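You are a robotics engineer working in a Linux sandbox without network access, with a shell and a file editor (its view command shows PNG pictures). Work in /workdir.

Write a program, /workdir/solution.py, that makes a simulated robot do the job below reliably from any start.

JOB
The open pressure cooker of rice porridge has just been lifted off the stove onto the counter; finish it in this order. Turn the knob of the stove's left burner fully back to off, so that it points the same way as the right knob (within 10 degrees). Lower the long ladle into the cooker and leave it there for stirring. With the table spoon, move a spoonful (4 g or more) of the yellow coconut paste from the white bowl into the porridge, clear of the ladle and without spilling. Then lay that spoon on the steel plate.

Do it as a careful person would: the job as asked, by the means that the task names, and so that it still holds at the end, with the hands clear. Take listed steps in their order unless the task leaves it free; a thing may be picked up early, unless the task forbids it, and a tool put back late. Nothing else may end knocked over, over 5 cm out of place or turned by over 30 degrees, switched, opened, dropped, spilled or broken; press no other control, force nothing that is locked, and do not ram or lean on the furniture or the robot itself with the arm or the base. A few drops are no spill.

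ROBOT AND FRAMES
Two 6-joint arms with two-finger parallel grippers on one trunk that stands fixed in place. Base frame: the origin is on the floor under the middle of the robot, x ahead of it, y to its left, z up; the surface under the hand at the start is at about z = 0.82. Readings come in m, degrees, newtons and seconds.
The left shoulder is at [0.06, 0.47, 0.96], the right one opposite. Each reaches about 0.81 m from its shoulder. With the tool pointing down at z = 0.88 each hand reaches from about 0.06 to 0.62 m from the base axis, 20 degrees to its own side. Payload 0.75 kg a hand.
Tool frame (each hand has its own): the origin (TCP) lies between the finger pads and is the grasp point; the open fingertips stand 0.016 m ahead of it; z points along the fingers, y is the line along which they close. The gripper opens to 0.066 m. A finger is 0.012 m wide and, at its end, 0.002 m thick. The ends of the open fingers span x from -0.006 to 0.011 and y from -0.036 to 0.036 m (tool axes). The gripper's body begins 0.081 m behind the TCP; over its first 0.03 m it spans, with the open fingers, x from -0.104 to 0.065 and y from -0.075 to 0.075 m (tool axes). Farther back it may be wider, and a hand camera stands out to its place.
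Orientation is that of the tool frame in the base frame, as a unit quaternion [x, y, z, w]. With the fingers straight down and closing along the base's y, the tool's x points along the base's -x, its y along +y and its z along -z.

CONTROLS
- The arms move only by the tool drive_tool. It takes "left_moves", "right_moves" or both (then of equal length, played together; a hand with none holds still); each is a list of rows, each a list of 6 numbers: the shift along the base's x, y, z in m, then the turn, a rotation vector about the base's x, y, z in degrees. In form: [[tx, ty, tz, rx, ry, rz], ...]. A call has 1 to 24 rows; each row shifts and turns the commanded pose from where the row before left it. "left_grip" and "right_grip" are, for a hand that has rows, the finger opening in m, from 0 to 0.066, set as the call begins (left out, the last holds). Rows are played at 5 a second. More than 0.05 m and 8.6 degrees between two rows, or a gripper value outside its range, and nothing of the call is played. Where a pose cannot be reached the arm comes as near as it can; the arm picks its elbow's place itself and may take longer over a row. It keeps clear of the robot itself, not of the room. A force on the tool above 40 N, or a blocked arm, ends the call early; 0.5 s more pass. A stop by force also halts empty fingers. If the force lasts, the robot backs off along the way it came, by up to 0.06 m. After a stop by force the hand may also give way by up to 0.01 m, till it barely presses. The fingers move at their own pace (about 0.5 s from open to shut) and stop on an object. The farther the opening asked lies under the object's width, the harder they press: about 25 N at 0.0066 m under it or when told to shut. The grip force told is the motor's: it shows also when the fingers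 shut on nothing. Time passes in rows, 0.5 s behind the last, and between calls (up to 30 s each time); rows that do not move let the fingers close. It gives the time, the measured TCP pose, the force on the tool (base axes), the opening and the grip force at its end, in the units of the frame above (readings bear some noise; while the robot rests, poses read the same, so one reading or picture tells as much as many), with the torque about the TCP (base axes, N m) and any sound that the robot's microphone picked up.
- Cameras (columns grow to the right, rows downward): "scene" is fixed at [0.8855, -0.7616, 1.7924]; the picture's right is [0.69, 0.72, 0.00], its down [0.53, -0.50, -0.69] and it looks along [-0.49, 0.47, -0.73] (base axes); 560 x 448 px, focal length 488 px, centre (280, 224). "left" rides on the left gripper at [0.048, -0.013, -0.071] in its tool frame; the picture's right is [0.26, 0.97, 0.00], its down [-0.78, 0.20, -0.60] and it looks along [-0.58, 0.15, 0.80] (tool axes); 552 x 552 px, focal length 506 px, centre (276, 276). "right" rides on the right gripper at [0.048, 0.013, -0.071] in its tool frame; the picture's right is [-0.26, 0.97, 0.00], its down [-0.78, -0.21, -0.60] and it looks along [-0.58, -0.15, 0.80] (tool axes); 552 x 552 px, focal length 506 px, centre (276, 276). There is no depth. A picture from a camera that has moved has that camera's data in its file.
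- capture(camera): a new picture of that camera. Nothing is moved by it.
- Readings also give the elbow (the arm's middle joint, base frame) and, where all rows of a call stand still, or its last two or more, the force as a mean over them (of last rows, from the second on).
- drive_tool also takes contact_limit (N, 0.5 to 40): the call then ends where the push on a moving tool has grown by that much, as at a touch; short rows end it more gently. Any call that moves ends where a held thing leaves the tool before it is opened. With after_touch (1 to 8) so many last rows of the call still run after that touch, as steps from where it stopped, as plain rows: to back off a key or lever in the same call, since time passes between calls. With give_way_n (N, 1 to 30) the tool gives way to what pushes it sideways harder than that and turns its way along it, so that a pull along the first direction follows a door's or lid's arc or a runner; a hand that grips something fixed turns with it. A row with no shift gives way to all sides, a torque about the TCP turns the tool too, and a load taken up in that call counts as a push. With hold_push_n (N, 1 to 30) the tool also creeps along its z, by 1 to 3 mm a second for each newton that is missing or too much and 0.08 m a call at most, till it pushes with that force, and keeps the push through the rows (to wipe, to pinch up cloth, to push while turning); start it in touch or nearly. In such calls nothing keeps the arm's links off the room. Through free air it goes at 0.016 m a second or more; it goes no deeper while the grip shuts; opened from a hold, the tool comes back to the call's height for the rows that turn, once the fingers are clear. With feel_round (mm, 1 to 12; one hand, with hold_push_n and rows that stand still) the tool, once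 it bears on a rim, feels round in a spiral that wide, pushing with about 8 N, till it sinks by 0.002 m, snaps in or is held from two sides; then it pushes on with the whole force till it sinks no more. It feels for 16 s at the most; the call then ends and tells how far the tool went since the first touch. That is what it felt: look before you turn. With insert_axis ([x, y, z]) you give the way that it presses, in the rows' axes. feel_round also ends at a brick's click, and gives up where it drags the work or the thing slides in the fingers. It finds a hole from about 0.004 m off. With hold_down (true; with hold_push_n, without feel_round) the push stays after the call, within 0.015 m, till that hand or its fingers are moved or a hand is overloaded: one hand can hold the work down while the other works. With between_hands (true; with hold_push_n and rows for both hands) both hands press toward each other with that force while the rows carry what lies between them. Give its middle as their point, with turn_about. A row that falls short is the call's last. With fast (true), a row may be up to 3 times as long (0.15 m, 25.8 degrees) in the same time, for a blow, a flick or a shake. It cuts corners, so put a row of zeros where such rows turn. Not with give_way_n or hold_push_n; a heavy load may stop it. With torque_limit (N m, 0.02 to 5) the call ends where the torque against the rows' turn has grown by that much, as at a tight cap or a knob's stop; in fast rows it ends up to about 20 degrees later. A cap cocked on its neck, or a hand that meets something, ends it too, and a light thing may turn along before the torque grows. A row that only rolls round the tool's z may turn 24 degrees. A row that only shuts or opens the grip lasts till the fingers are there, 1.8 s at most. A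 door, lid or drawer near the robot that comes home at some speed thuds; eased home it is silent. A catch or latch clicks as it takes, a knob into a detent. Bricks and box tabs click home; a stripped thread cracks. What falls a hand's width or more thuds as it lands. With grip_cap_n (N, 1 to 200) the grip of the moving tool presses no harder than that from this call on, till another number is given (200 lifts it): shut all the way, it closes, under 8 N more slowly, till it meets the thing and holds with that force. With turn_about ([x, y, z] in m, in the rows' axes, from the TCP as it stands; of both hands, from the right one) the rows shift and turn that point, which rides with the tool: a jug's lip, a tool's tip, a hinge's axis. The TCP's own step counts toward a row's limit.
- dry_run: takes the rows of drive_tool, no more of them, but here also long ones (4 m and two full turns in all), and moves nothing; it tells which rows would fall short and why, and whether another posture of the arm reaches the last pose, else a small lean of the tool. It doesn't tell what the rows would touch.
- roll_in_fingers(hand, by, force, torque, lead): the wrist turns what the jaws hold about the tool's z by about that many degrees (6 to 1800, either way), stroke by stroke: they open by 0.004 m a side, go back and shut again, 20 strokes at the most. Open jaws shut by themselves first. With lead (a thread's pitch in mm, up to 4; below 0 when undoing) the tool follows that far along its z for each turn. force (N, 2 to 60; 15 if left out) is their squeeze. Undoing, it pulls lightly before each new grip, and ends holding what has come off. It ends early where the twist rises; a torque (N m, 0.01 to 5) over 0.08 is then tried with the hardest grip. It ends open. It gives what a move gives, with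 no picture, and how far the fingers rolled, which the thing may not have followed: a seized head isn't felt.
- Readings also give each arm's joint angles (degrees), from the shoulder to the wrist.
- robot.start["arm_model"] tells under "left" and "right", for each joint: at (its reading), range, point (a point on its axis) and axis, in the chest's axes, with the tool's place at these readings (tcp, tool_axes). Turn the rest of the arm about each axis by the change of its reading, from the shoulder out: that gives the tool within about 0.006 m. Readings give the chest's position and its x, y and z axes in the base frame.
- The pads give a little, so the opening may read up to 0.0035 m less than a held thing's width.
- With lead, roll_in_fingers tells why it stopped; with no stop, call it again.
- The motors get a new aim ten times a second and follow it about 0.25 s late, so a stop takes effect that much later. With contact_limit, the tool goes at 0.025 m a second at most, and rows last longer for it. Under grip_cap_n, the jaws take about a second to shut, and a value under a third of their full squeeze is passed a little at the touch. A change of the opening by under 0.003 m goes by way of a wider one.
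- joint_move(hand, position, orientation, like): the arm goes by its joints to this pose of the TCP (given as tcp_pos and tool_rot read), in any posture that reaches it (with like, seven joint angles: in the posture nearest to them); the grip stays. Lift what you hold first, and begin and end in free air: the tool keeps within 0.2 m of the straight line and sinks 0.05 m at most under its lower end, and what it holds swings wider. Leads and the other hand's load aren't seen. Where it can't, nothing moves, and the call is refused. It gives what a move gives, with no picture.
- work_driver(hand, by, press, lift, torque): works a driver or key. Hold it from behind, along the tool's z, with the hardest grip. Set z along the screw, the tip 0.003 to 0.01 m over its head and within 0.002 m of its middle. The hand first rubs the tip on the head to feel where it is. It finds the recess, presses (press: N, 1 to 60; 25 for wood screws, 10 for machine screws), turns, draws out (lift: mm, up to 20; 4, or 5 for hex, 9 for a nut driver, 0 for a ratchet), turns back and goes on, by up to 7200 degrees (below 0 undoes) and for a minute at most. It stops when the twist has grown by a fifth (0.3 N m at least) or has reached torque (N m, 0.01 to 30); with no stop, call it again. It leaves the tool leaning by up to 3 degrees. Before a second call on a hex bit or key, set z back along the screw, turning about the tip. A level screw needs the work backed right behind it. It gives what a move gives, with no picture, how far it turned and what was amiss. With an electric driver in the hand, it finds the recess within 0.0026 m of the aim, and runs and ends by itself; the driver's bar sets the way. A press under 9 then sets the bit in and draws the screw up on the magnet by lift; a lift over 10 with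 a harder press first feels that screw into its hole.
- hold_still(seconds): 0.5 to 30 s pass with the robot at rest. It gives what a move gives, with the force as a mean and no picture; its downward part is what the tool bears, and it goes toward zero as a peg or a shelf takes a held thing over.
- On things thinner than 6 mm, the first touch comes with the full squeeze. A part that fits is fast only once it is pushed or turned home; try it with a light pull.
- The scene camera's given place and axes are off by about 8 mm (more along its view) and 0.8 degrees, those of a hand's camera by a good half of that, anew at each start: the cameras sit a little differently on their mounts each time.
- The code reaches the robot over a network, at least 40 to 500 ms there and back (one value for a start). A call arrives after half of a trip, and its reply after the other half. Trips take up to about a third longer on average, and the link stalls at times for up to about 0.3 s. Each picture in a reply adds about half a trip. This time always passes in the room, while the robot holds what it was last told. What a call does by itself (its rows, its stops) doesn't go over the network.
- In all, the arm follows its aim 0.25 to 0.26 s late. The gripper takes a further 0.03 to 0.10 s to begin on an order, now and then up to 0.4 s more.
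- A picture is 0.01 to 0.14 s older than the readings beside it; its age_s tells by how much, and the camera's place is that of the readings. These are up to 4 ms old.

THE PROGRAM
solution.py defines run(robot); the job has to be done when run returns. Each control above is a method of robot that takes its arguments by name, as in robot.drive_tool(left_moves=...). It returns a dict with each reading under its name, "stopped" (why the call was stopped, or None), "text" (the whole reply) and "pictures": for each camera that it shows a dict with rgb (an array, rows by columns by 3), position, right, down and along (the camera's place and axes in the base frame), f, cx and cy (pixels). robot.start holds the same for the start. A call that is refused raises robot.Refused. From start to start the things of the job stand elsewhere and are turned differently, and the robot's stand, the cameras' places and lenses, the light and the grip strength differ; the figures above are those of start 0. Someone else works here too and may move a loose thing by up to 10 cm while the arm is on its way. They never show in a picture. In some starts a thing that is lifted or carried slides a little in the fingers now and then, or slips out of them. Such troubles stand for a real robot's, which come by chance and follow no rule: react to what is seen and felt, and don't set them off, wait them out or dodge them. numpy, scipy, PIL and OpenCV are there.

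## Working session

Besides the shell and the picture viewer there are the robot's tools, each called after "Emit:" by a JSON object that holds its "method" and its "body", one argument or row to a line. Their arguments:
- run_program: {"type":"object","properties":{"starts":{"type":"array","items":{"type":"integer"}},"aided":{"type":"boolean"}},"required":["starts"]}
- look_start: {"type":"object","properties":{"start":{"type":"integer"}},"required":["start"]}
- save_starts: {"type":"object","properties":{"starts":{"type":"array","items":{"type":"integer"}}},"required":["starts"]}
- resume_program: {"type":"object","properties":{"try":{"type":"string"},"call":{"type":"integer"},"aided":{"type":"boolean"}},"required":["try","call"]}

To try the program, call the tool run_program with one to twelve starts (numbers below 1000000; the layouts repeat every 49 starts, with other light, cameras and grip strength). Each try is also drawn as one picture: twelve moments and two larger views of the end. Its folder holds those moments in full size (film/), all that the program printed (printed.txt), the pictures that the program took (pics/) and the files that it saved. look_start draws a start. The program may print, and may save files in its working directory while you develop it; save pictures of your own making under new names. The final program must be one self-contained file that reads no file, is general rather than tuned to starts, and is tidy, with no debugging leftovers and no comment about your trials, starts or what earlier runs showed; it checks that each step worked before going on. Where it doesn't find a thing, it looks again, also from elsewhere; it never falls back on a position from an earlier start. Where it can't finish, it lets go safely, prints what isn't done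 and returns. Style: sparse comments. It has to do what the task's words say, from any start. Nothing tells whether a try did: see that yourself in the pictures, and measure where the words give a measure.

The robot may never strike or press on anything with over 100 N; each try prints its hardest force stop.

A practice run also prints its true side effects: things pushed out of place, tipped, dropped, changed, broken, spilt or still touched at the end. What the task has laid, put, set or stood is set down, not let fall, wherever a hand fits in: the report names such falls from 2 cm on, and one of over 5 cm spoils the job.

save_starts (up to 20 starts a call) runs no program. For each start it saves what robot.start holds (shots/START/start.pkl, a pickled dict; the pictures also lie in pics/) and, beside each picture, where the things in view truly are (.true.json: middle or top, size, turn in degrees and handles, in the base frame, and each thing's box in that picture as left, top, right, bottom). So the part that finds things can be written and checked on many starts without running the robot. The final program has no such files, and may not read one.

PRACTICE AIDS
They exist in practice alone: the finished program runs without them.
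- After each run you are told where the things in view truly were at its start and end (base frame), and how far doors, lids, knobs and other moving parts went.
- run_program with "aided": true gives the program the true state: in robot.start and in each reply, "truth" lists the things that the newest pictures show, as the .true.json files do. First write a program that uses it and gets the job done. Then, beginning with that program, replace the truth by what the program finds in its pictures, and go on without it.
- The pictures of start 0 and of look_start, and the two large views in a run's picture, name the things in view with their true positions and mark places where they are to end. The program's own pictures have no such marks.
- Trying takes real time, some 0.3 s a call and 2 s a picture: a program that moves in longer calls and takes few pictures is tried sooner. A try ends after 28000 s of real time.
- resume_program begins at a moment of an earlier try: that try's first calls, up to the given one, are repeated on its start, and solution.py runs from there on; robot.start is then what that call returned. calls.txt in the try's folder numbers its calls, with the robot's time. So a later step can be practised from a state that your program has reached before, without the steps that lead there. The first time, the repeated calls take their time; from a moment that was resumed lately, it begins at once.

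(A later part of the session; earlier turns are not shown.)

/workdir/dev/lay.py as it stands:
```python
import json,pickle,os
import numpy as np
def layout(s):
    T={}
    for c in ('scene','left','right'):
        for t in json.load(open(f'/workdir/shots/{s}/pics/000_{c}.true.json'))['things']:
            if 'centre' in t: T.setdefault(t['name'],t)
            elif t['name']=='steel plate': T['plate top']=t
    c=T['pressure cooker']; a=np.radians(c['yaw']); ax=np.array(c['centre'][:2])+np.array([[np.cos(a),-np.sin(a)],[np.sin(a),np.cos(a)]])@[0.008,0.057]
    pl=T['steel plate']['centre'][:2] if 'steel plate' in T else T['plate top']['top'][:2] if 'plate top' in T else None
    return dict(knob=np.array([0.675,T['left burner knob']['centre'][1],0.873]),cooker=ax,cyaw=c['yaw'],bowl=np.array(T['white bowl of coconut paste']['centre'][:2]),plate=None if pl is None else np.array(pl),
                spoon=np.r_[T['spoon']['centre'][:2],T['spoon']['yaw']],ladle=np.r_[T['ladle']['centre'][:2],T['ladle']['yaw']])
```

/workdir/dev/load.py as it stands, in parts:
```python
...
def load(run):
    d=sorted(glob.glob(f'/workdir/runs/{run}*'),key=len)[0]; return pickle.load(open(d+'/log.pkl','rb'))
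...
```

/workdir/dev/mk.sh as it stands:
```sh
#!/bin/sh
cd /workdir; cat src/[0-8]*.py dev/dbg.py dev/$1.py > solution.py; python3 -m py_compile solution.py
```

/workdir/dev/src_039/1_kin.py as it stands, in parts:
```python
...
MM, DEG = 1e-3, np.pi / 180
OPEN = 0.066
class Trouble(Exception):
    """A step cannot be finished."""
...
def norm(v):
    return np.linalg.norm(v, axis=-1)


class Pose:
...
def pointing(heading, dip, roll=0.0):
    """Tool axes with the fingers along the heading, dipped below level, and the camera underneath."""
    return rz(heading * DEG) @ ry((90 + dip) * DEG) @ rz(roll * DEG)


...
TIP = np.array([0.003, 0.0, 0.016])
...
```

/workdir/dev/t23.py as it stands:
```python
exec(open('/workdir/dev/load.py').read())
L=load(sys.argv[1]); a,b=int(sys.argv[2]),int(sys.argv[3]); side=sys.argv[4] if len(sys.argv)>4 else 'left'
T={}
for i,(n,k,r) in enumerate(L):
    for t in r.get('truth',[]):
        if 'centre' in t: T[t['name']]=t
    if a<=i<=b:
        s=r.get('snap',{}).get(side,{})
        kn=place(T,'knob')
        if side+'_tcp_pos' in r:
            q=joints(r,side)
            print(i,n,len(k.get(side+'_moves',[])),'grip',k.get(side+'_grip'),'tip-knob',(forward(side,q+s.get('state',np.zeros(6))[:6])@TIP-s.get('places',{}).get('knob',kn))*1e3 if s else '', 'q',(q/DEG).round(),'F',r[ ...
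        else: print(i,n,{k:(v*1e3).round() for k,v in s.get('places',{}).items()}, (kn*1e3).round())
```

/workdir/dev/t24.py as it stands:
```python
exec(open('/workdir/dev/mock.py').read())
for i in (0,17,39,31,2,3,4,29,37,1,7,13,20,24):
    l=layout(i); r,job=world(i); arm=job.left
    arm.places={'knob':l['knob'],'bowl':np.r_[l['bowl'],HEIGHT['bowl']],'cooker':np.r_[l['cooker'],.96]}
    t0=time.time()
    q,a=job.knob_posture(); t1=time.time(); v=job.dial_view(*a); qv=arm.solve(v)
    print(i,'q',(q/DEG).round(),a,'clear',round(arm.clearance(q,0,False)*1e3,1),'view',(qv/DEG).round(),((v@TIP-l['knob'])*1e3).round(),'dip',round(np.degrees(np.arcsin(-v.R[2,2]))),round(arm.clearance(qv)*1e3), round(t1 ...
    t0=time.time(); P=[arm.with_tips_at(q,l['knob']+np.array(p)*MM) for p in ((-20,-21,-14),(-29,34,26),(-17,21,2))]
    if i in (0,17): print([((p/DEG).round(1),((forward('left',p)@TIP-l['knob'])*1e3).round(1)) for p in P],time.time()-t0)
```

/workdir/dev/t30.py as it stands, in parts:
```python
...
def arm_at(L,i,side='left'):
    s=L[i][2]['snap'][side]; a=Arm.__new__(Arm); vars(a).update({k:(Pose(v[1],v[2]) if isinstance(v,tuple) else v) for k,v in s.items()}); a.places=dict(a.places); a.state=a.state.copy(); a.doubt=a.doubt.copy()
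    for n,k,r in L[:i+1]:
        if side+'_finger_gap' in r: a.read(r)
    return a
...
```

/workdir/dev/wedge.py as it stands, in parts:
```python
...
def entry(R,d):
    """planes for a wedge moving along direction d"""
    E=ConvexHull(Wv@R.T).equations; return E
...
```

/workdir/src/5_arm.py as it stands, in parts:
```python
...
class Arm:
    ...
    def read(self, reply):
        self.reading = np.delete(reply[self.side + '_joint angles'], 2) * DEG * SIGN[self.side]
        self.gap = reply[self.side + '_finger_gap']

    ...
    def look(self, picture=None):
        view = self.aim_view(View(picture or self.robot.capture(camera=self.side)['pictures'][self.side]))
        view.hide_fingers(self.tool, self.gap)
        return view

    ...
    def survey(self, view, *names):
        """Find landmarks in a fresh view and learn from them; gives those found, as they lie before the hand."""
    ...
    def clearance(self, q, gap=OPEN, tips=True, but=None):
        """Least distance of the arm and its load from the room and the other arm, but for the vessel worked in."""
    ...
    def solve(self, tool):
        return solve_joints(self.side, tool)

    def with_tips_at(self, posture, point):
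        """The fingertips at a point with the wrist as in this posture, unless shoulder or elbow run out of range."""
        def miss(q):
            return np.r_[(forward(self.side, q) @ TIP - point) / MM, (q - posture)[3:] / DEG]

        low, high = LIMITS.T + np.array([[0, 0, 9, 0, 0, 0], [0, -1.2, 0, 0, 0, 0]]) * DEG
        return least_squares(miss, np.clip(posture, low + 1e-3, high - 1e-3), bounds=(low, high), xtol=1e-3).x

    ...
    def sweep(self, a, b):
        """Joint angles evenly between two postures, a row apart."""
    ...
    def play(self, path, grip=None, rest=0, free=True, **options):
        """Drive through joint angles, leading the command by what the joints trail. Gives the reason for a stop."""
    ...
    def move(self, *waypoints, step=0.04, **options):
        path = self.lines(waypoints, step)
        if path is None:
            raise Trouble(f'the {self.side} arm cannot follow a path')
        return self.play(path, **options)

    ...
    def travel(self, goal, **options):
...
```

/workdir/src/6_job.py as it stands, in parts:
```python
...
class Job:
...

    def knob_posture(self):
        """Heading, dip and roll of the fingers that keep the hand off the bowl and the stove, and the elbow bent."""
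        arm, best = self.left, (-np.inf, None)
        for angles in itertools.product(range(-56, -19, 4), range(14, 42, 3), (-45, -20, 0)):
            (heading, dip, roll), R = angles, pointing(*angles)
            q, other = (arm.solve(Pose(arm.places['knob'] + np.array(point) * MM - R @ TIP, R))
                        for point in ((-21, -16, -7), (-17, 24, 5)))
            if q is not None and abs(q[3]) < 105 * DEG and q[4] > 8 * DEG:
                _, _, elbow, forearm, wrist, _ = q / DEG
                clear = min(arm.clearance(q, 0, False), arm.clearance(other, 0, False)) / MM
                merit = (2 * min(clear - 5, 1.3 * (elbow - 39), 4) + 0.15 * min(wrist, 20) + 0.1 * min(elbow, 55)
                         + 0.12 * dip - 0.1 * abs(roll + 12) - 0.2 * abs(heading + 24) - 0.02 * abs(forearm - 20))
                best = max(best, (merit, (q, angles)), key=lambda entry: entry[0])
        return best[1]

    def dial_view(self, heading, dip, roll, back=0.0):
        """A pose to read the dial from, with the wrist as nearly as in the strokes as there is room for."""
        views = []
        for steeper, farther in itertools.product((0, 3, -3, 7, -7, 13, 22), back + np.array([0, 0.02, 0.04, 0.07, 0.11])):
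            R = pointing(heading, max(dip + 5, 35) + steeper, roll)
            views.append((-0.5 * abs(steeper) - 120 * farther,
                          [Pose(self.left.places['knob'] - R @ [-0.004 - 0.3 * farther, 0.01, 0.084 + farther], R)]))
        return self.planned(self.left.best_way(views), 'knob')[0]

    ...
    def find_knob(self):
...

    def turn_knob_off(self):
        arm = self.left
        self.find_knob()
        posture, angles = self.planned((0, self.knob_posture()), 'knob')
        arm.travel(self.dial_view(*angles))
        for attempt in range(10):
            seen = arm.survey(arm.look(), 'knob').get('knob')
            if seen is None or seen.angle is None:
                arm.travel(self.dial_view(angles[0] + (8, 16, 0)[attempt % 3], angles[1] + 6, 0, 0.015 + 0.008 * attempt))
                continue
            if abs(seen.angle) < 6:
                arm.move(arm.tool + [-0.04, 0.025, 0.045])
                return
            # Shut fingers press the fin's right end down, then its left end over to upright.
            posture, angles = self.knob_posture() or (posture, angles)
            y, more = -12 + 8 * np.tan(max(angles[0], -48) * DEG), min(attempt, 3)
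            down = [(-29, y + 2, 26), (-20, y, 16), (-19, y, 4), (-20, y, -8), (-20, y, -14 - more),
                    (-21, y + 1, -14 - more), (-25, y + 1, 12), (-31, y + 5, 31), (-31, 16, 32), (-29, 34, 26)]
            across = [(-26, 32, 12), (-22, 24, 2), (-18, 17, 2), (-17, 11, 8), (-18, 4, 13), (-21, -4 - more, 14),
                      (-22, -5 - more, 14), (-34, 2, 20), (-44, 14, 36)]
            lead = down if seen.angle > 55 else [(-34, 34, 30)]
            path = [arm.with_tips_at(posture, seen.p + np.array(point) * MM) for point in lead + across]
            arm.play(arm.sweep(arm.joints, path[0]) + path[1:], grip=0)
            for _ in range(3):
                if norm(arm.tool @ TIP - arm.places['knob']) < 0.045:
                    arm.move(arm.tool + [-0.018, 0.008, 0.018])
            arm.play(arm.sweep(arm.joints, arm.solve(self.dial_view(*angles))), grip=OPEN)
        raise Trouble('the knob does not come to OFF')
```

```bash
cd /workdir/dev; cat load.py mock.py wedge.py; python3 t24.py; ls ../runs | tail -30
```

```text
import glob,sys,pickle,json,time
sys.path.insert(0,'/workdir/dev')
exec(compile(''.join(open(_f).read() for _f in sorted(glob.glob('/workdir/src/[0-8]*.py'))),'all','exec'))
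from lay import layout
np.set_printoptions(precision=2,suppress=True,linewidth=190)
def start(i): return pickle.load(open(f'/workdir/shots/{i}/start.pkl','rb'))
def joints(r,side): return np.radians(np.delete(r[side+'_joint angles'],2))*SIGN[side]
def canvas(v,g=0.7): return np.ascontiguousarray((255*(v.rgb/255.)**g).astype(np.uint8))
def draw(im,v,shape,pose,col=(0,255,0),r=1):
    uv,n,seen=v.trace(shape,pose)
    for p,s in zip(uv,seen):
        if abs(p).max()<3000: cv2.circle(im,tuple(np.int32(p+.5).tolist()),r,col if s else (255,0,0),-1)
def label(im,t): cv2.putText(im,str(t),(4,16),0,0.55,(0,255,255),2); return im
def sheet(ims,cols=4,size=480,out='/workdir/dev/m0.png'):
    ims=[cv2.resize(i,(size,int(size*ims[0].shape[0]/ims[0].shape[1])),interpolation=cv2.INTER_AREA if i.shape[1]>size else cv2.INTER_CUBIC) for i in ims]; ims+=[ims[0]*0]*(-len(ims)%cols)
    cv2.imwrite(out,np.vstack([np.hstack(ims[i:i+cols]) for i in range(0,len(ims),cols)])[...,::-1])
class Fake:
    def __init__(s,L): s.start=L[0][2]
def load(run):
    d=sorted(glob.glob(f'/workdir/runs/{run}*'),key=len)[0]; return pickle.load(open(d+'/log.pkl','rb'))
def views(run,side='left'):
    """(index, arm, picture, truth) for each capture of that side; the arm holds the latest readings."""
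    L=load(run); arm=Arm(Fake(L),side); T={}
    for i,(n,k,r) in enumerate(L):
        for t in r.get('truth',[]):
            if 'centre' in t: T[t['name']]=t
        if side+'_finger_gap' in r: arm.read(r)
        if side in r.get('pictures',{}): yield i,arm,r['pictures'][side],dict(T)
def place(T,name):
    key={'bowl':'white bowl of coconut paste','plate':'steel plate','cooker':'pressure cooker','knob':'left burner knob'}.get(name,name)
    if key not in T: return np.full(3,np.nan)
    t=T[key]; c=np.array(t['centre'])
    if name=='cooker': c=c+rz(t['yaw']*DEG)@[0.008,0.057,0]
    if name=='knob': c[0]+=0.009
    if name in HEIGHT: c[2]=HEIGHT[name]
    return c
exec(open('/workdir/dev/load.py').read())
S0=start(5)
find_mount=lambda pic,side,gap: MOUNT[side]
class Robot:
    Refused=ValueError
    def __init__(s,S): s.start=S; s.q={k:joints(S,k) for k in SIGN}; s.cmd={k:forward(k,s.q[k]) for k in SIGN}; s.gap={k:.066 for k in SIGN}; s.t=0; s.log=[]
    def drive_tool(s,**k):
        side='left' if 'left_moves' in k else 'right'; rows=k[side+'_moves']; s.t+=len(rows)*.2+.8
        if side+'_grip' in k:
            s.gap[side]=k[side+'_grip']
            if s.gap[side]==0: s.gap[side]=W.get('width',0)
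        stop=None; arm=getattr(W['job'],side)
        for r in rows:
            s.cmd[side]=s.cmd[side].nudged(np.array(r)*[1,1,1,DEG,DEG,DEG]); q=solve_joints(side,s.cmd[side])
            if q is None: print('   unreachable row'); continue
            s.q[side]=q
            if W.get('loaded') and side=='left': W['tilt']=max(W['tilt'],np.degrees(np.arccos((s.cmd[side]@arm.in_hand).R[2,2])))
        return {side+'_joint angles':np.insert(s.q[side]/DEG*SIGN[side],2,0),side+'_finger_gap':s.gap[side],'stopped':stop,side+'_force':[0,0,0]}
trailing=lambda side,q,sl: np.zeros(6)
W={}
class V:
    def __init__(s,arm): s.pose=arm.tool@arm.mount
    def sees(s,p): c=s.pose.inverse@p; return c[2]>0 and abs(c[0]/c[2])<.4 and abs(c[1]/c[2])<.6
Arm.look=Arm.look_past=lambda self,pic=None: V(self)
def survey(self,view,*names):
    f={}
    for n in names:
        if n in W['places'] and view.sees(W['places'][n]):
            self.assume(n,W['places'][n],.005); f[n]=Pose(W['places'][n]); f[n].angle=W['angle']
    return f
Arm.survey=survey
def touch(self,goal,beyond=7): self.move(goal,step=.004)
Arm.touch=touch
def sight(self,arm,view,name,near=None):
    W['width']=.022 if name=='ladle' else .009
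    return W[name] if near or view.sees(W[name].p) else None
Job.sight=sight
_rel=Job.release
def release(self,arm): W[arm.held]=arm.tool@arm.in_hand; W['notes'].append('rel '+arm.held); _rel(self,arm)
Job.release=release
find_rim=lambda *a: None
def world(i,rng=None):
    l=layout(i); W.clear(); W.update(angle=90,tilt=0,notes=[])
    W['places']={'cooker':np.r_[l['cooker'],.96],'bowl':np.r_[l['bowl'],.879],'knob':l['knob'],'plate':np.r_[l['plate'],.84]}
    W['ladle']=lying(np.r_[l['ladle'][:2],COUNTER],l['ladle'][2]+180); W['spoon']=lying(np.r_[l['spoon'][:2],COUNTER],l['spoon'][2])
    r=Robot(start(i)); job=Job(r); W['job']=job
    for a in (job.left,job.right):
        for n in ('cooker','bowl'): a.assume(n,W['places'][n],.01)
    job.left.assume('knob',l['knob'],.01)
    return r,job
exec(open('/workdir/dev/load.py').read())
from scipy.spatial import ConvexHull
Wv=np.array([(8,s*2,16) for s in(1,-1)]+[(-2.3,s*2,15.4) for s in(1,-1)]+[(18,s*31,-42) for s in(1,-1)]+[(-23,s*31,-42) for s in(1,-1)],float)-TIP*1e3
# fin: rounded box
a=np.linspace(0,2*np.pi,12,endpoint=False); pts=[]
for u in np.linspace(-15,15,31):
    for x in (-23,-20,-17,-14,-11): pts+= [(x,u,4.3),(x,u,-4.3)]
    for t in np.linspace(0,np.pi,7): pts.append((-23-3*np.sin(t),u,4.3*np.cos(t)))
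for s in (1,-1):
    for t in np.linspace(0,np.pi,7):
        for x in (-23,-20,-17,-14,-11): pts.append((x,s*(15+3*np.sin(t)),4.3*np.cos(t)))
        pts.append((-25,s*(15+2*np.sin(t)),3*np.cos(t)))
FIN=np.array(pts); TH=np.arange(90,-1,-3.)
FINS=np.array([FIN@rx((90-t)*DEG).T for t in TH])
def entry(R,d):
    """planes for a wedge moving along direction d"""
    E=ConvexHull(Wv@R.T).equations; return E
def contact(E,tip,d):
    """for each angle, how far the wedge can go along d from tip before touching"""
    P=FINS-tip; v=P@E[:,:3].T+E[:,3]; nd=E[:,:3]@d   # inside if v - s*nd <=0
    lo=np.where(nd>1e-6,v/np.where(nd>1e-6,nd,1),-np.inf).max(-1); hi=np.where(nd<-1e-6,v/np.where(nd<-1e-6,nd,1),np.inf).min(-1)
    return np.where(lo<=hi,lo,99).min(-1)
def final(E,tip,d,start=90,c=95):
    s=contact(E,np.array(tip,float),np.array(d,float)); i=int(round((90-start)/3))
    while i<len(TH)-1:
        lever=(s[i+1]-s[i])/(3*DEG)
        if s[i]>=0 or lever<=0.5 or -s[i]<c/min(lever,25): break
        i+=1
    return TH[i]
if __name__=='__main__' and len(sys.argv)>1:
    for ang,tip,obs in (((-28,29,-20),(-20,-16,-10),35),((-32,35,-45),(-20,-17,-10),51),((-40,26,-45),(-20,-19,-10),60),((-48,20,-45),(-20,-21,-10),87),((-48,20,20),(-20,-21,-11),49),((-24,41,-20),(-20,-15.5,-10),'ok')):
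        print(ang,obs,[final(entry(pointing(*ang),0),np.add(tip,(0,0,dz)),(0,0,-1)) for dz in (3,0,-3,-6)])
    rng=np.random.default_rng(0); N=rng.normal(size=(24,3))*[2.2,2.2,2.5]
    for h,dip in ((-24,35),(-32,32),(-40,32),(-40,24),(-48,29),(-48,20),(-56,29)):
        for roll in (-45,-20,0,20,40):
            E=entry(pointing(h,dip,roll),0); res=[]
            for x in (-18,-20,-22):
                for y in range(-14,-31,-3):
                    f=np.array([final(E,np.add((x,y,-15),n),(0,0,-1)) for n in N]); res.append(((f<=51).mean(),-f.mean(),x,y))
            b=max(res); print(h,dip,roll,'p %.2f mean %.0f x %d y %d'%(b[0],-b[1],b[2],b[3]),end=' | ')
        print()
0 q [-37.  68.  37. -68.  15.  72.] (-52, 20, 0) clear 0.8 view [-35.  51.  52. -33.  27.  40.] [-45.  41.  33.] dip 35 14 0.07 0.0
[(array([-37.9,  68.3,  37. , -67.8,  13.2,  72.3]), array([-22.1, -19.2, -13.1])), (array([-34.6,  53.3,  56.3, -67.8,  15. ,  72.2]), array([-29.,  34.,  26.])), (array([-34.8,  60.1,  48.3, -67.8,  15. ,  72.2]), array([-17.,  21.,   2.]))] 0.026160001754760742
17 q [-40.  66.  38. -24.  10. -20.] (-44, 23, -45) clear 11.2 view [-38.  51.  52. -12.  23. -30.] [-48.  29.  41.] dip 35 30 0.08 0.0
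[(array([-40. ,  68.3,  35.6, -23.9,   9.4, -19.7]), array([-20.5, -20.6, -13.8])), (array([-37.2,  52.4,  56.1, -23.9,   9.7, -19.7]), array([-29.,  34.,  26.])), (array([-37.4,  59.1,  48.4, -23.9,   9.7, -19.7]), array([-17.,  21.,   2.]))] 0.018291234970092773
39 q [-38.  66.  42. -97.   9.  80.] (-48, 17, -20) clear 8.9 view [-37.  51.  53. -24.  24.   8.] [-47.  35.  36.] dip 35 24 0.07 0.0
31 q [-39.  61.  39.   4.  28. -50.] (-36, 38, -45) clear 5.8 view [-37.  48.  52.   2.  34. -47.] [-46.  19.  48.] dip 43 40 0.15 0.0
2 q [-37.  59.  45.  -6.  21. -38.] (-40, 35, -45) clear 13.8 view [-36.  45.  58.  -7.  27. -36.] [-47.  23.  45.] dip 40 38 0.14 0.0
3 q [-42.  60.  44.  41.  24. -68.] (-24, 32, -20) clear 6.7 view [-42.  46.  60.  34.  27. -62.] [-56.  12.  38.] dip 37 26 0.14 0.0
4 q [-36.  60.  44. -16.  23.  19.] (-44, 35, 0) clear 13.0 view [-34.  45.  60. -17.  26.  22.] [-48.  32.  38.] dip 40 21 0.12 0.0
29 q [-41.  60.  42.  25.  25. -51.] (-28, 35, -20) clear 14.4 view [-41.  46.  57.  20.  29. -46.] [-53.  15.  41.] dip 40 35 0.12 0.0
37 q [-42.  62.  40.  32.  29. -59.] (-24, 35, -20) clear 11.5 view [-42.  47.  55.  27.  32. -55.] [-54.  11.  41.] dip 40 30 0.11 0.0
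1 q [-42.  60.  44.  41.  24. -68.] (-24, 32, -20) clear 28.2 view [-42.  46.  60.  34.  27. -62.] [-56.  12.  38.] dip 37 37 0.13 0.0
7 q [-38.  54.  51.  22.  29. -49.] (-24, 41, -20) clear 25.2 view [-37.  43.  59.  16.  36. -43.] [-50.   9.  47.] dip 46 39 0.11 0.0
13 q [-36.  53.  53.   7.  25.  -9.] (-32, 41, 0) clear 10.8 view [-35.  41.  63.   3.  32.  -5.] [-50.  19.  44.] dip 46 29 0.11 0.0
20 q [-40.  60.  44.  17.  23. -40.] (-32, 35, -20) clear 11.9 view [-39.  45.  59.  12.  27. -35.] [-52.  19.  41.] dip 40 28 0.17 0.0
24 q [-40.  60.  44.  17.  23. -40.] (-32, 35, -20) clear 12.9 view [-39.  47.  53.   9.  33. -32.] [-50.  17.  44.] dip 43 18 0.16 0.0
041_start0
041_start1
041_start4
041_start66
042_start0
042_start1
042_start2
042_start31
042_start39
042_start4
042_start66
042_start7
043_start0
043_start1
043_start17
043_start2
043_start31
043_start39
043_start4
043_start66
044_start1
044_start115
044_start20
044_start29
044_start31
044_start37
044_start4
044_start66
044_start88
044_start98
```

```bash
cd /workdir/dev; for r in 044_start115 044_start31 044_start4; do echo == $r; python3 t23.py $r 0 40; done
```

```text
== 044_start115
0 start 0 grip None tip-knob  q [  0. -19.  91.  -0. 109.   0.] F [0.5, -0.5, 0.2] knob 90.0 bowl [496.  71. 879.] None
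1 drive_tool 12 grip None tip-knob [-155.25   94.13   88.65] q [-44.  32.  65.  10.  55. -17.] F [-16.8, 16.1, -3.6] knob 90.0 bowl [496.  71. 879.] None
2 capture {'plate': array([396., 324., 840.]), 'bowl': array([497.,  82., 879.]), 'cooker': array([ 443., -166.,  960.])} [675. -30. 873.]
== 044_start31
0 start 0 grip None tip-knob  q [-60.  23.  41.  -0. 117. -60.] F [0.2, 0.3, -1.0] knob 90.0 bowl [499.  59. 879.] None
1 drive_tool 8 grip None tip-knob [-139.62   63.2    83.37] q [-43.  34.  61.  12.  55. -15.] F [0.7, -3.3, 6.2] knob 90.0 bowl [499.  59. 879.] None
2 capture {'bowl': array([494.,  44., 879.]), 'plate': array([366., 348., 840.]), 'knob': array([673.,   2., 873.]), 'cooker': array([ 499., -236.,  960.])} [675.  20. 873.]
3 drive_tool 6 grip None tip-knob [-52.32  60.59  38.59] q [-30.  42.  68. -48.  27.  67.] F [3.2, -2.2, 4.9] knob 90.0 bowl [499.  59. 879.] None
4 capture {'bowl': array([492.,  46., 879.]), 'plate': array([362., 349., 840.]), 'knob': array([669.,   6., 873.]), 'cooker': array([ 499., -236.,  960.])} [675.  20. 873.]
5 drive_tool 20 grip 0 tip-knob [-10.72  19.09  10.68] q [-31.  56.  50. -48.  24.  63.] F [3.6, -1.9, -1.4] knob 61.2 bowl [499.  59. 879.] stopped in row 17 (left hand): the force on the tool passed its limit at 40 N (the readings are from after the stop); the commanded pose is now the measured one
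6 drive_tool 1 grip None tip-knob [-31.93  24.84  21.58] q [-32.  50.  59. -52.  22.  68.] F [20.9, -10.2, -6.0] knob 66.1 bowl [499.  59. 879.] None
7 drive_tool 1 grip 0.066 tip-knob [-54.35  61.11  37.33] q [-30.  42.  69. -49.  27.  67.] F [19.3, -12.5, -5.4] knob 66.1 bowl [499.  59. 879.] None
8 capture {'bowl': array([491.,  47., 879.]), 'plate': array([360., 350., 840.]), 'knob': array([669.,   5., 873.]), 'cooker': array([ 499., -236.,  960.])} [675.  20. 873.]
9 drive_tool 21 grip 0 tip-knob [-11.05  18.85   5.63] q [-31.  57.  49. -48.  24.  63.] F [16.9, -7.4, -1.8] knob 63.9 bowl [499.  59. 879.] stopped in row 18 (left hand): the force on the tool passed its limit at 40 N (the readings are from after the stop); the commanded pose is now the measured one
10 drive_tool 1 grip None tip-knob [-31.12  26.33  20.55] q [-32.  50.  59. -53.  23.  68.] F [22.4, -11.1, -7.5] knob 68.6 bowl [499.  59. 879.] None
11 drive_tool 1 grip 0.066 tip-knob [-54.57  60.91  38.3 ] q [-30.  42.  69. -49.  27.  67.] F [18.7, -11.2, -6.9] knob 68.6 bowl [499.  59. 879.] None
12 capture {'bowl': array([491.,  47., 879.]), 'plate': array([360., 350., 840.]), 'knob': array([669.,   5., 873.]), 'cooker': array([ 499., -236.,  960.])} [676.  19. 873.]
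13 drive_tool 21 grip 0 tip-knob [-7.95 13.84 16.61] q [-32.  57.  47. -47.  25.  61.] F [12.6, -7.3, -0.7] knob 40.4 bowl [499.  59. 879.] stopped in row 18 (left hand): the force on the tool passed its limit at 40 N (the readings are from after the stop); the commanded pose is now the measured one
14 drive_tool 1 grip None tip-knob [-28.64  23.42  23.44] q [-32.  51.  57. -51.  23.  66.] F [21.1, -10.8, -6.6] knob 58.7 bowl [499.  59. 879.] None
15 drive_tool 1 grip None tip-knob [-47.17  32.14  39.24] q [-32.  45.  66. -55.  21.  71.] F [18.7, -10.1, -5.8] knob 58.7 bowl [499.  59. 879.] None
16 drive_tool 1 grip 0.066 tip-knob [-54.94  60.77  36.19] q [-30.  42.  68. -49.  27.  68.] F [18.4, -10.0, -7.2] knob 58.7 bowl [499.  59. 879.] None
17 capture {'bowl': array([491.,  47., 879.]), 'plate': array([360., 350., 840.]), 'knob': array([669.,   5., 873.]), 'cooker': array([ 499., -236.,  960.])} [677.  19. 873.]
18 drive_tool 21 grip 0 tip-knob [-7.04 16.72 12.57] q [-31.  58.  47. -46.  25.  61.] F [-2.6, 0.8, 1.1] knob 56.1 bowl [499.  59. 879.] stopped in row 19 (left hand): the force on the tool passed its limit at 40 N (the readings are from after the stop); the commanded pose is now the measured one
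19 drive_tool 1 grip None tip-knob [-27.66  23.13  22.48] q [-32.  51.  57. -51.  23.  66.] F [21.8, -10.3, -6.2] knob 63.0 bowl [499.  59. 879.] None
20 drive_tool 1 grip None tip-knob [-46.21  30.54  38.85] q [-32.  45.  65. -56.  21.  71.] F [19.0, -10.8, -5.7] knob 63.0 bowl [499.  59. 879.] None
21 drive_tool 1 grip 0.066 tip-knob [-52.72  61.5   38.31] q [-30.  42.  68. -48.  27.  67.] F [19.1, -11.3, -7.1] knob 63.0 bowl [499.  59. 879.] None
22 capture {'bowl': array([491.,  47., 879.]), 'plate': array([360., 350., 840.]), 'knob': array([669.,   4., 873.]), 'cooker': array([ 499., -236.,  960.])} [678.  18. 873.]
23 drive_tool 21 grip 0 tip-knob [-41.59  12.95  36.78] q [-33.  49.  57. -47.  24.  62.] F [19.1, -12.5, -6.7] knob 32.1 bowl [499.  59. 879.] None
24 drive_tool 2 grip 0.066 tip-knob [-53.27  59.37  39.46] q [-30.  42.  68. -48.  27.  67.] F [18.7, -10.3, -5.1] knob 32.1 bowl [499.  59. 879.] None
25 capture {'bowl': array([491.,  47., 879.]), 'plate': array([359., 350., 840.]), 'knob': array([670.,   4., 873.]), 'cooker': array([ 499., -236.,  960.])} [678.  18. 873.]
26 drive_tool 10 grip 0 tip-knob [-12.14   6.76  11.85] q [-32.  58.  46. -47.  26.  62.] F [-2.6, 2.2, 2.2] knob -0.0 bowl [499.  59. 879.] stopped in row 9 (left hand): the force on the tool passed its limit at 40 N (the readings are from after the stop); the commanded pose is now the measured one
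27 drive_tool 1 grip None tip-knob [-30.19  15.42  23.64] q [-32.  52.  56. -52.  23.  67.] F [20.7, -10.6, -5.9] knob -0.0 bowl [499.  59. 879.] None
28 drive_tool 1 grip None tip-knob [-47.39  23.81  40.98] q [-33.  46.  64. -56.  22.  71.] F [19.3, -9.6, -5.8] knob -0.0 bowl [499.  59. 879.] None
29 drive_tool 1 grip 0.066 tip-knob [-54.61  60.72  37.14] q [-30.  42.  68. -48.  27.  67.] F [14.2, -9.4, -6.9] knob -0.0 bowl [499.  59. 879.] None
30 capture {'bowl': array([491.,  47., 879.]), 'plate': array([359., 350., 840.]), 'knob': array([670.,   4., 873.]), 'cooker': array([ 499., -236.,  960.])} [679.  17. 873.]
31 drive_tool 2 grip None tip-knob [-94.33  85.4   81.2 ] q [-30.  30.  82. -50.  27.  68.] F [15.7, -8.4, -2.1] knob -0.0 bowl [499.  59. 879.] None
== 044_start4
0 start 0 grip None tip-knob  q [-60.  16.  51.  -0. 113. -60.] F [0.7, -0.3, 1.2] knob 90.0 bowl [469.  92. 879.] None
1 drive_tool 8 grip None tip-knob [-138.86   62.11   85.11] q [-46.  32.  65.  12.  54. -20.] F [1.8, -1.5, 5.6] knob 90.0 bowl [469.  92. 879.] None
2 capture {'bowl': array([445.,  68., 879.]), 'plate': array([349., 348., 840.]), 'knob': array([648.,  -9., 873.]), 'cooker': array([ 512., -167.,  960.])} [675.  20. 873.]
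3 drive_tool 3 grip None tip-knob [-47.58  25.22  44.88] q [-36.  44.  58.  -4.  31. -11.] F [-19.5, 14.7, 1.0] knob 90.0 bowl [469.  92. 879.] None
4 capture {'bowl': array([449.,  79., 879.]), 'plate': array([344., 358., 840.]), 'knob': array([663.,  17., 873.]), 'cooker': array([ 512., -167.,  960.])} [675.  20. 873.]
5 drive_tool 21 grip 0 tip-knob [-44.31  12.76  38.09] q [-39.  47.  59.  17.  22. -18.] F [18.7, -17.8, -5.5] knob 56.0 bowl [469.  92. 879.] None
6 drive_tool 1 grip 0.066 tip-knob [-54.46  21.77  38.35] q [-39.  45.  60.  14.  26. -15.] F [20.5, -16.9, -4.4] knob 56.0 bowl [469.  92. 879.] None
7 capture {'bowl': array([448.,  78., 879.]), 'plate': array([344., 358., 840.]), 'knob': array([673.,  18., 873.]), 'cooker': array([ 512., -167.,  960.])} [675.  20. 873.]
8 drive_tool 20 grip 0 tip-knob [-44.4   12.68  36.66] q [-39.  47.  58.  16.  23. -18.] F [20.3, -18.5, -3.8] knob 49.7 bowl [469.  92. 879.] None
9 drive_tool 1 grip 0.066 tip-knob [-52.02  23.32  38.79] q [-38.  45.  60.  12.  26. -13.] F [19.9, -16.9, -4.3] knob 49.7 bowl [469.  92. 879.] None
10 capture {'bowl': array([448.,  79., 879.]), 'plate': array([345., 359., 840.]), 'knob': array([673.,  18., 873.]), 'cooker': array([ 512., -167.,  960.])} [675.  20. 873.]
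11 drive_tool 10 grip 0 tip-knob [-45.16  11.92  35.37] q [-39.  47.  58.  17.  23. -18.] F [20.0, -19.0, -3.3] knob 30.1 bowl [469.  92. 879.] None
12 drive_tool 1 grip 0.066 tip-knob [-52.65  21.62  37.98] q [-38.  45.  60.  13.  25. -14.] F [19.2, -16.5, -3.8] knob 30.1 bowl [469.  92. 879.] None
13 capture {'bowl': array([449.,  79., 879.]), 'plate': array([346., 359., 840.]), 'knob': array([674.,  19., 873.]), 'cooker': array([ 512., -167.,  960.])} [675.  20. 873.]
14 drive_tool 10 grip 0 tip-knob [-43.19  13.97  37.58] q [-39.  47.  58.  17.  23. -18.] F [20.4, -17.9, -3.8] knob -0.0 bowl [469.  92. 879.] None
15 drive_tool 1 grip 0.066 tip-knob [-54.23  22.55  37.27] q [-38.  45.  60.  12.  26. -13.] F [15.7, -13.9, -4.6] knob -0.0 bowl [469.  92. 879.] None
16 capture {'bowl': array([449.,  79., 879.]), 'plate': array([347., 360., 840.]), 'knob': array([674.,  19., 873.]), 'cooker': array([ 512., -167.,  960.])} [675.  20. 873.]
17 drive_tool 2 grip None tip-knob [-93.43  48.85  82.39] q [-39.  32.  75.  14.  24. -16.] F [17.0, -14.2, 0.1] knob -0.0 bowl [469.  92. 879.] None
```

```bash
cd /workdir; ls runs/044_start31 runs/044_start31/*/ | head -60; cat runs/044_start31/printed.txt; grep -ril leak runs/04[34]* | head; cat dev/t30.py
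```

```text
runs/044_start31:
calls.txt
film
film.png
log.pkl
pics
printed.txt
solution.py

runs/044_start31/film/:
00_0s.png
01_7s.png
02_7s.png
03_12s.png
04_20s.png
05_28s.png
06_28s.png
07_38s.png
08_48s.png
09_54s.png
10_54s.png
11_58s.png

runs/044_start31/pics/:
000_left.json
000_left.png
000_right.json
000_right.png
000_scene.json
000_scene.png
002_left.json
002_left.png
005_left.json
005_left.png
010_left.json
010_left.png
015_left.json
015_left.png
021_left.json
021_left.png
027_left.json
027_left.png
031_left.json
031_left.png
037_left.json
037_left.png
 !! #5 ['stopped in row 17 (left hand): at 40 N (the reading']
 !! #9 ['stopped in row 18 (left hand): at 40 N (the reading']
 !! #13 ['stopped in row 18 (left hand): at 40 N (the reading']
 !! #18 ['stopped in row 19 (left hand): at 40 N (the reading']
 !! #26 ['stopped in row 9 (left hand): at 40 N (the readings']
[66.1, 68.6, 58.7, 63.0, 32.1, -0.0] 58.3 [(-56, 29, 0), (-56, 29, 0)]
runs/043_start0/log.pkl
runs/043_start1/film/06_26s.png
runs/043_start1/film/07_26s.png
runs/043_start1/log.pkl
runs/043_start17/log.pkl
runs/043_start2/log.pkl
runs/043_start31/log.pkl
runs/043_start39/log.pkl
runs/043_start4/log.pkl
runs/043_start66/log.pkl
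exec(open('/workdir/dev/load.py').read())
def arm_at(L,i,side='left'):
    s=L[i][2]['snap'][side]; a=Arm.__new__(Arm); vars(a).update({k:(Pose(v[1],v[2]) if isinstance(v,tuple) else v) for k,v in s.items()}); a.places=dict(a.places); a.state=a.state.copy(); a.doubt=a.doubt.copy()
    for n,k,r in L[:i+1]:
        if side+'_finger_gap' in r: a.read(r)
    return a
if __name__=='__main__':
  ims=[]
  for run in sys.argv[1:]:
    L=load(run)
    for i,(n,k,r) in enumerate(L):
        if n=='capture' and 'left' in r['pictures'] and i<16:
            a=arm_at(L,i); v=a.look(r['pictures']['left']); before=a.places.get('knob')
            d=find_dial(v,a.sighting_doubt(before),before) if before is not None else None
            im=canvas(v,.55)
            if d:
                for p in [*HIGH_ENDS,OFF_LABEL,[0,0,0],[FIN_FRONT,0,0]]: cv2.circle(im,tuple(np.int32(v.project(d@p)+.5).tolist()),2,(0,255,0),-1)
                raw=(d.p-before)*1e3; f=a.survey(v,'knob')['knob']
                print(run,i,'raw-prior',raw,'post seen-place',(f.p-a.places['knob'])*1e3,'tilt',rotvec(f.R)/DEG,'sd',np.sqrt(np.diag(np.linalg.inv(d.information+np.diag(spread(300,1.5)**-2))))[:3]*1e3,'sup',d.support,d.angle and round(d.angle),'place',a.places['knob'][:2]*1e3,a.state[:6]/DEG)
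            for e in finger_edges(a.gap):
                for p in e[1:3]: cv2.circle(im,tuple(np.int32(v.project(a.tool@p)+.5).tolist()),2,(255,0,0),-1)
            if i>2: ims.append(label(im[::-1,::-1].copy(),f'{run} {i}'))
    print('mount',(a.mount.p-MOUNT['left'].p)*1e3)
  sheet(ims[:8],4,450)
```

```bash
cd /workdir/dev; cat > t33.py <<'E'
exec(open('/workdir/dev/t30.py').read().split("if __name__")[0])
L=load('044_start115')
a=arm_at(L,2); v=a.look(L[2][2]['pictures']['left']); f=a.survey(v,'bowl','knob'); print({k:p*1e3 for k,p in a.places.items()}, a.state[:7]/DEG)
L=load('043_start31')
seen=set()
for i,(n,k,r) in enumerate(L):
    for t in r.get('truth',[]):
        s=json.dumps(t)
        if 'leak' in s and t['name'] not in seen: print(i,r.get('t'),s); seen.add(t['name'])
for t in L[0][2]['truth']: print(t)
E
python3 t33.py
```

```text
{'plate': array([395.79, 317.03, 840.  ]), 'bowl': array([497.32,  82.32, 879.  ]), 'cooker': array([ 443.25, -166.5 ,  960.  ]), 'knob': array([681.71, -39.21, 873.  ])} [ 0.03 -0.03 -0.3  -1.89 -1.16 -1.75  0.06]
{'name': 'left burner knob', 'centre': [0.666, 0.02, 0.873], 'handles': [[0.656, 0.02, 0.873]], 'moves': 'turns', 'axis': [-1.0, 0.0, 0.0], 'pivot': [0.674, 0.02, 0.873], 'now': 90.0, 'shut_open': [0.0, 180.0]}
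{'name': 'ladle', 'centre': [0.29, -0.165, 0.825], 'size': [0.318, 0.068, 0.05], 'yaw': 98.0, 'tilt': 10, 'foot_top_z': [0.774, 0.876]}
{'name': 'pressure cooker', 'centre': [0.503, -0.3, 0.89], 'size': [0.215, 0.367, 0.14], 'yaw': 12.0, 'tilt': 0, 'foot_top_z': [0.82, 0.96]}
{'name': 'spoon', 'centre': [0.32, 0.11, 0.829], 'size': [0.189, 0.039, 0.018], 'yaw': -60.0, 'tilt': 0, 'foot_top_z': [0.82, 0.838], 'handles': [[0.307, 0.133, 0.828]]}
{'name': 'white bowl of coconut paste', 'centre': [0.499, 0.059, 0.85], 'size': [0.132, 0.132, 0.059], 'yaw': -134.0, 'tilt': 0, 'foot_top_z': [0.82, 0.879]}
{'name': 'steel plate', 'top': [0.366, 0.364, 0.821], 'size': [0.116, 0.116], 'yaw': -63.0}
{'name': 'steel plate', 'centre': [0.366, 0.364, 0.83], 'size': [0.208, 0.208, 0.02], 'yaw': -63.0, 'tilt': 0, 'foot_top_z': [0.82, 0.84]}
```

```bash
cd /workdir/dev; python3 wedge.py 1; pip list 2>/dev/null | head -40; for r in ../runs/04[1-4]_*; do echo $r $(tail -1 $r/printed.txt | cut -c1-150); done
```

```text
(-28, 29, -20) 35 [np.float64(48.0), np.float64(39.0), np.float64(39.0), np.float64(36.0)]
(-32, 35, -45) 51 [np.float64(57.0), np.float64(57.0), np.float64(54.0), np.float64(54.0)]
(-40, 26, -45) 60 [np.float64(63.0), np.float64(63.0), np.float64(63.0), np.float64(63.0)]
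(-48, 20, -45) 87 [np.float64(72.0), np.float64(72.0), np.float64(72.0), np.float64(69.0)]
(-48, 20, 20) 49 [np.float64(69.0), np.float64(69.0), np.float64(69.0), np.float64(69.0)]
(-24, 41, -20) ok [np.float64(57.0), np.float64(39.0), np.float64(36.0), np.float64(36.0)]
-24 35 -45 p 0.67 mean 51 x -22 y -17 | -24 35 -20 p 1.00 mean 38 x -20 y -17 | -24 35 0 p 0.92 mean 41 x -18 y -20 | -24 35 20 p 0.67 mean 45 x -22 y -17 | -24 35 40 p 1.00 mean 39 x -20 y -17 | 
-32 32 -45 p 0.04 mean 56 x -22 y -14 | -32 32 -20 p 0.96 mean 42 x -22 y -17 | -32 32 0 p 0.71 mean 42 x -22 y -17 | -32 32 20 p 0.58 mean 49 x -22 y -17 | -32 32 40 p 1.00 mean 44 x -20 y -17 | 
-40 32 -45 p 0.04 mean 59 x -22 y -17 | -40 32 -20 p 0.92 mean 48 x -22 y -20 | -40 32 0 p 0.58 mean 48 x -22 y -20 | -40 32 20 p 0.38 mean 51 x -22 y -17 | -40 32 40 p 1.00 mean 46 x -22 y -17 | 
-40 24 -45 p 0.04 mean 62 x -22 y -17 | -40 24 -20 p 0.92 mean 47 x -22 y -20 | -40 24 0 p 0.62 mean 49 x -20 y -23 | -40 24 20 p 0.33 mean 54 x -22 y -17 | -40 24 40 p 0.71 mean 48 x -22 y -20 | 
-48 29 -45 p 0.00 mean 66 x -22 y -23 | -48 29 -20 p 0.29 mean 60 x -20 y -20 | -48 29 0 p 0.46 mean 58 x -22 y -23 | -48 29 20 p 0.25 mean 61 x -22 y -26 | -48 29 40 p 0.75 mean 51 x -22 y -20 | 
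-48 20 -45 p 0.04 mean 69 x -22 y -29 | -48 20 -20 p 0.00 mean 56 x -22 y -23 | -48 20 0 p 0.42 mean 61 x -22 y -23 | -48 20 20 p 0.21 mean 66 x -22 y -26 | -48 20 40 p 0.08 mean 55 x -22 y -17 | 
-56 29 -45 p 0.00 mean 70 x -18 y -29 | -56 29 -20 p 0.00 mean 66 x -22 y -29 | -56 29 0 p 0.21 mean 67 x -22 y -26 | -56 29 20 p 0.04 mean 63 x -22 y -20 | -56 29 40 p 0.00 mean 54 x -20 y -23 | 
../runs/041_start0 [-19. -19. 18.] [-0.7 -0. -2.1] 90.0 | [-19. -19. 6.] [ 0.1 -0.7 1.8] 89.6 | [-19. -19. -6.] [ 0.5 -1.9 8.1] 63.6 | [-20. -19. -10.] [ 1.8 -0.9
../runs/041_start1 [-21 -3 13] [10.6 12.5 4.4] 0.0 |
../runs/041_start4 [-19. -17. 18.] [-0.6 -1.4 1. ] 90.0 | [-19. -17. 6.] [ 0.4 -0.5 0.3] 90.0 | [-19. -17. -6.] [ 0.2 -2.2 7.3] 78.7 | [-20. -17. -10.] [ 1.5 -1.4
../runs/041_start66 [-19. -21. 18.] [-0.4 0.5 -1. ] 90.0 | [-19. -21. 6.] [1.1 0.2 1.1] 88.6 | [-19. -21. -6.] [ 2.2 -1.1 13.5] 87.1 | [-20. -21. -10.] [ 2.7 -0.9 17
../runs/042_start0 [90.5, 93.2, 98.7, 98.0, 115.4, 88.6, 99.8, 110.1, 120.8] 68.0 [(-44, 32, -60), (-44, 32, -60)]
../runs/042_start1 [92.7, 93.8, 93.7, 93.7, 93.7, 77.5, 0.0] 62.5 [(-44, 35, 0), (-44, 35, 0)]
../runs/042_start2 [85.6, 37.8, -0.0] 29.1 [(-44, 38, -60), (-44, 38, -60)]
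../runs/042_start31 [32.1, -0.0] 21.2 [(-52, 35, 0), (-52, 35, 0)]
../runs/042_start39 [-0.0] 12.2 [(-48, 23, -20)]
../runs/042_start4 [91.2, 89.7, 93.9, 95.5, 95.9, 90.7, 98.6, 98.0, 97.3] 64.2 [(-44, 35, 0), (-44, 35, 0)]
../runs/042_start66 [28.9, 5.2, 2.0] 27.2 [(-48, 26, -60), (-48, 26, -60)]
../runs/042_start7 [66.1, -0.0] 17.6 [(-44, 41, 0), (-44, 41, 0)]
../runs/043_start0 [-0.0] 14.9 [(-40, 26, -45)]
../runs/043_start1 [90.0, 8.7, 8.7, 7.5, 0.0] 39.3 [(-24, 26, -20), (-24, 26, -20)]
../runs/043_start17 [61.6, -0.0] 23.1 [(-44, 23, -45), (-52, 17, 0)]
../runs/043_start2 [-0.0] 15.3 [(-36, 38, -20)]
../runs/043_start31 [30.2, -0.0] 21.4 [(-56, 29, 0), (-56, 29, 0)]
../runs/043_start39 [0.0] 14.7 [(-52, 14, -20)]
../runs/043_start4 [47.4, 41.5, -0.0] 21.9 [(-32, 35, 0), (-28, 35, 0)]
../runs/043_start66 [25.8, 5.4, -0.0] 27.2 [(-44, 23, -45), (-48, 20, -45)]
../runs/044_start1 [0.1] 18.4 [(-24, 29, -20)]
../runs/044_start115 [] 4.1 []
../runs/044_start20 [-0.0] 14.7 [(-24, 32, -20)]
../runs/044_start29 [-0.0] 14.4 [(-28, 35, -20)]
../runs/044_start31 [66.1, 68.6, 58.7, 63.0, 32.1, -0.0] 58.3 [(-56, 29, 0), (-56, 29, 0)]
../runs/044_start37 [-0.0] 14.8 [(-32, 32, -20)]
../runs/044_start4 [56.0, 49.7, 30.1, -0.0] 28.7 [(-32, 35, 0), (-32, 35, 0)]
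../runs/044_start66 [0.0] 17.5 [(-44, 23, -45)]
../runs/044_start88 [0.9] 14.9 [(-52, 14, -20)]
../runs/044_start98 [0.0] 15.6 [(-28, 26, -20)]
```

```bash
cd /workdir; python3 - <<'E'
p='src/6_job.py'; s=open(p).read()
a=s.index('    def knob_posture'); b=s.index('    def dial_view')
s=s[:a]+'''    def knob_posture(self):
        """Heading, dip and roll of the fingers that keep the hand off the bowl and the stove, and the elbow bent."""
        arm, postures = self.left, []
        for short in (0, 0.008, 0.016, 0.03):
            knob = arm.places['knob'] + short * np.array([-0.6, 0.6, 0.5])
            for heading, dip, roll in itertools.product(range(-52, -19, 4), range(14, 42, 3), (-45, -20, 0)):
                R = pointing(heading, dip, roll)
                q, other = (arm.solve(Pose(knob + np.array(point) * MM - R @ TIP, R))
                            for point in ((-21, -16, -7), (-17, 22, 2)))
                if q is not None and abs(q[3]) < 105 * DEG and q[4] > 8 * DEG:
                    _, _, elbow, forearm, wrist, _ = q / DEG
                    clear = min(arm.clearance(q, 0, False), arm.clearance(other, 0, False)) / MM
                    merit = (2 * min(clear - 5, 1.3 * (elbow - 39), 4) + 0.15 * min(wrist, 20) + 0.1 * min(elbow, 55)
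                             + 0.12 * dip - 0.12 * abs(roll + 18) - 0.25 * abs(heading + 24) - 0.02 * abs(forearm - 20))
                    postures.append((merit, q, (heading, dip, roll)))
            if postures:
                return max(postures, key=lambda entry: entry[0])[1:]
        raise Trouble('the knob is out of reach')

'''+s[b:]
a=s.index('    def turn_knob_off')
s=s[:a]+'''    def turn_knob_off(self):
        arm, deeper = self.left, 0
        self.find_knob()
        angles = self.knob_posture()[1]
        arm.travel(self.dial_view(*angles))
        for attempt in range(10):
            seen = arm.survey(arm.look(), 'knob').get('knob')
            if seen is None or seen.angle is None:
                arm.travel(self.dial_view(angles[0] + (8, 16, 0)[attempt % 3], angles[1] + 6, 0, 0.015 + 0.008 * attempt))
                continue
            if abs(seen.angle) < 6:
                arm.move(arm.tool + [-0.04, 0.025, 0.045])
                return
            # Shut fingers press the fin's right end down, then its left end over to upright.
            posture, angles = self.knob_posture()
            y, more = -12 + 8 * np.tan(max(angles[0], -48) * DEG), min(attempt, 3)
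            down = [(-29, y + 2, 26), (-20, y, 16), (-19, y, 4), (-20, y, -8), (-20, y, -14 - more),
                    (-21, y + 1, -14 - more), (-25, y + 1, 12), (-31, y + 5, 31), (-31, 16, 32), (-29, 34, 26)]
            across = [(-26, 32, 10), (-22, 24, -1 - more), (-18, 17, -2 - more), (-17, 12, 1), (-17, 8, 8), (-18, 3, 13),
                      (-21, -4 - more, 14), (-22, -5 - more, 14), (-34, 2, 20), (-44, 14, 36)]
            lead = down if seen.angle > 55 else [(-34, 34, 30)]
            path = [arm.with_tips_at(posture, seen.p + np.add(point, [deeper, 0, 0]) * MM) for point in lead + across]
            stop = arm.play(arm.sweep(arm.joints, path[0]) + path[1:], grip=0)
            deeper = np.clip(deeper + (-1.5 if stop else 2), -3, 6)
            for _ in range(3):
                if norm(arm.tool @ TIP - arm.places['knob']) < 0.045:
                    arm.move(arm.tool + [-0.018, 0.008, 0.018])
            arm.play(arm.sweep(arm.joints, arm.solve(self.dial_view(*angles))), grip=OPEN)
        raise Trouble('the knob does not come to OFF')
'''
open(p,'w').write(s)
E
cd dev; python3 t24.py | cut -c1-100; ./mk.sh x1; cat lay.py
```

```text
0 q [-37.  68.  37. -68.  15.  72.] (-52, 20, 0) clear 0.8 view [-35.  51.  52. -33.  27.  40.] [-45
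[(array([-37.9,  68.3,  37. , -67.8,  13.2,  72.3]), array([-22.1, -19.2, -13.1])), (array([-34.6,  
17 q [-41.  67.  34.   4.  15. -49.] (-40, 26, -45) clear 7.8 view [-40.  51.  52.  -1.  22. -44.] [
[(array([-41.3,  68.3,  34. ,   3.9,  12.6, -49.3]), array([-21.5, -19.7, -13.7])), (array([-38.6,  
39 q [-38.  66.  42. -97.   9.  80.] (-48, 17, -20) clear 8.9 view [-37.  51.  53. -24.  24.   8.] [
31 q [-39.  61.  39.   4.  28. -50.] (-36, 38, -45) clear 5.8 view [-37.  48.  52.   2.  34. -47.] [
2 q [-42.  62.  40.  32.  29. -59.] (-24, 35, -20) clear 12.3 view [-42.  47.  55.  27.  32. -55.] [
3 q [-41.  60.  42.  25.  25. -51.] (-28, 35, -20) clear 13.6 view [-41.  46.  57.  20.  29. -46.] [
4 q [-36.  60.  43. -16.  23.  -0.] (-44, 35, -20) clear 8.3 view [-34.  45.  59. -17.  27.   1.] [-
29 q [-41.  60.  42.  25.  25. -51.] (-28, 35, -20) clear 14.4 view [-41.  46.  57.  20.  29. -46.] 
37 q [-42.  62.  40.  32.  29. -59.] (-24, 35, -20) clear 11.5 view [-42.  47.  55.  27.  32. -55.] 
1 q [-42.  60.  44.  41.  24. -68.] (-24, 32, -20) clear 28.2 view [-42.  46.  60.  34.  27. -62.] [
7 q [-38.  54.  51.  22.  29. -49.] (-24, 41, -20) clear 25.2 view [-37.  43.  59.  16.  36. -43.] [
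13 q [-36.  53.  53.   7.  25. -28.] (-32, 41, -20) clear 8.6 view [-35.  42.  61.   3.  33. -25.] [
20 q [-40.  60.  44.  17.  23. -40.] (-32, 35, -20) clear 11.9 view [-39.  45.  59.  12.  27. -35.] 
24 q [-40.  60.  44.  17.  23. -40.] (-32, 35, -20) clear 12.9 view [-39.  47.  53.   9.  33. -32.] 
import json,pickle,os
import numpy as np
def layout(s):
    T={}
    for c in ('scene','left','right'):
        for t in json.load(open(f'/workdir/shots/{s}/pics/000_{c}.true.json'))['things']:
            if 'centre' in t: T.setdefault(t['name'],t)
            elif t['name']=='steel plate': T['plate top']=t
    c=T['pressure cooker']; a=np.radians(c['yaw']); ax=np.array(c['centre'][:2])+np.array([[np.cos(a),-np.sin(a)],[np.sin(a),np.cos(a)]])@[0.008,0.057]
    pl=T['steel plate']['centre'][:2] if 'steel plate' in T else T['plate top']['top'][:2] if 'plate top' in T else None
    return dict(knob=np.array([0.675,T['left burner knob']['centre'][1],0.873]),cooker=ax,cyaw=c['yaw'],bowl=np.array(T['white bowl of coconut paste']['centre'][:2]),plate=None if pl is None else np.array(pl),
                spoon=np.r_[T['spoon']['centre'][:2],T['spoon']['yaw']],ladle=np.r_[T['ladle']['centre'][:2],T['ladle']['yaw']])
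```

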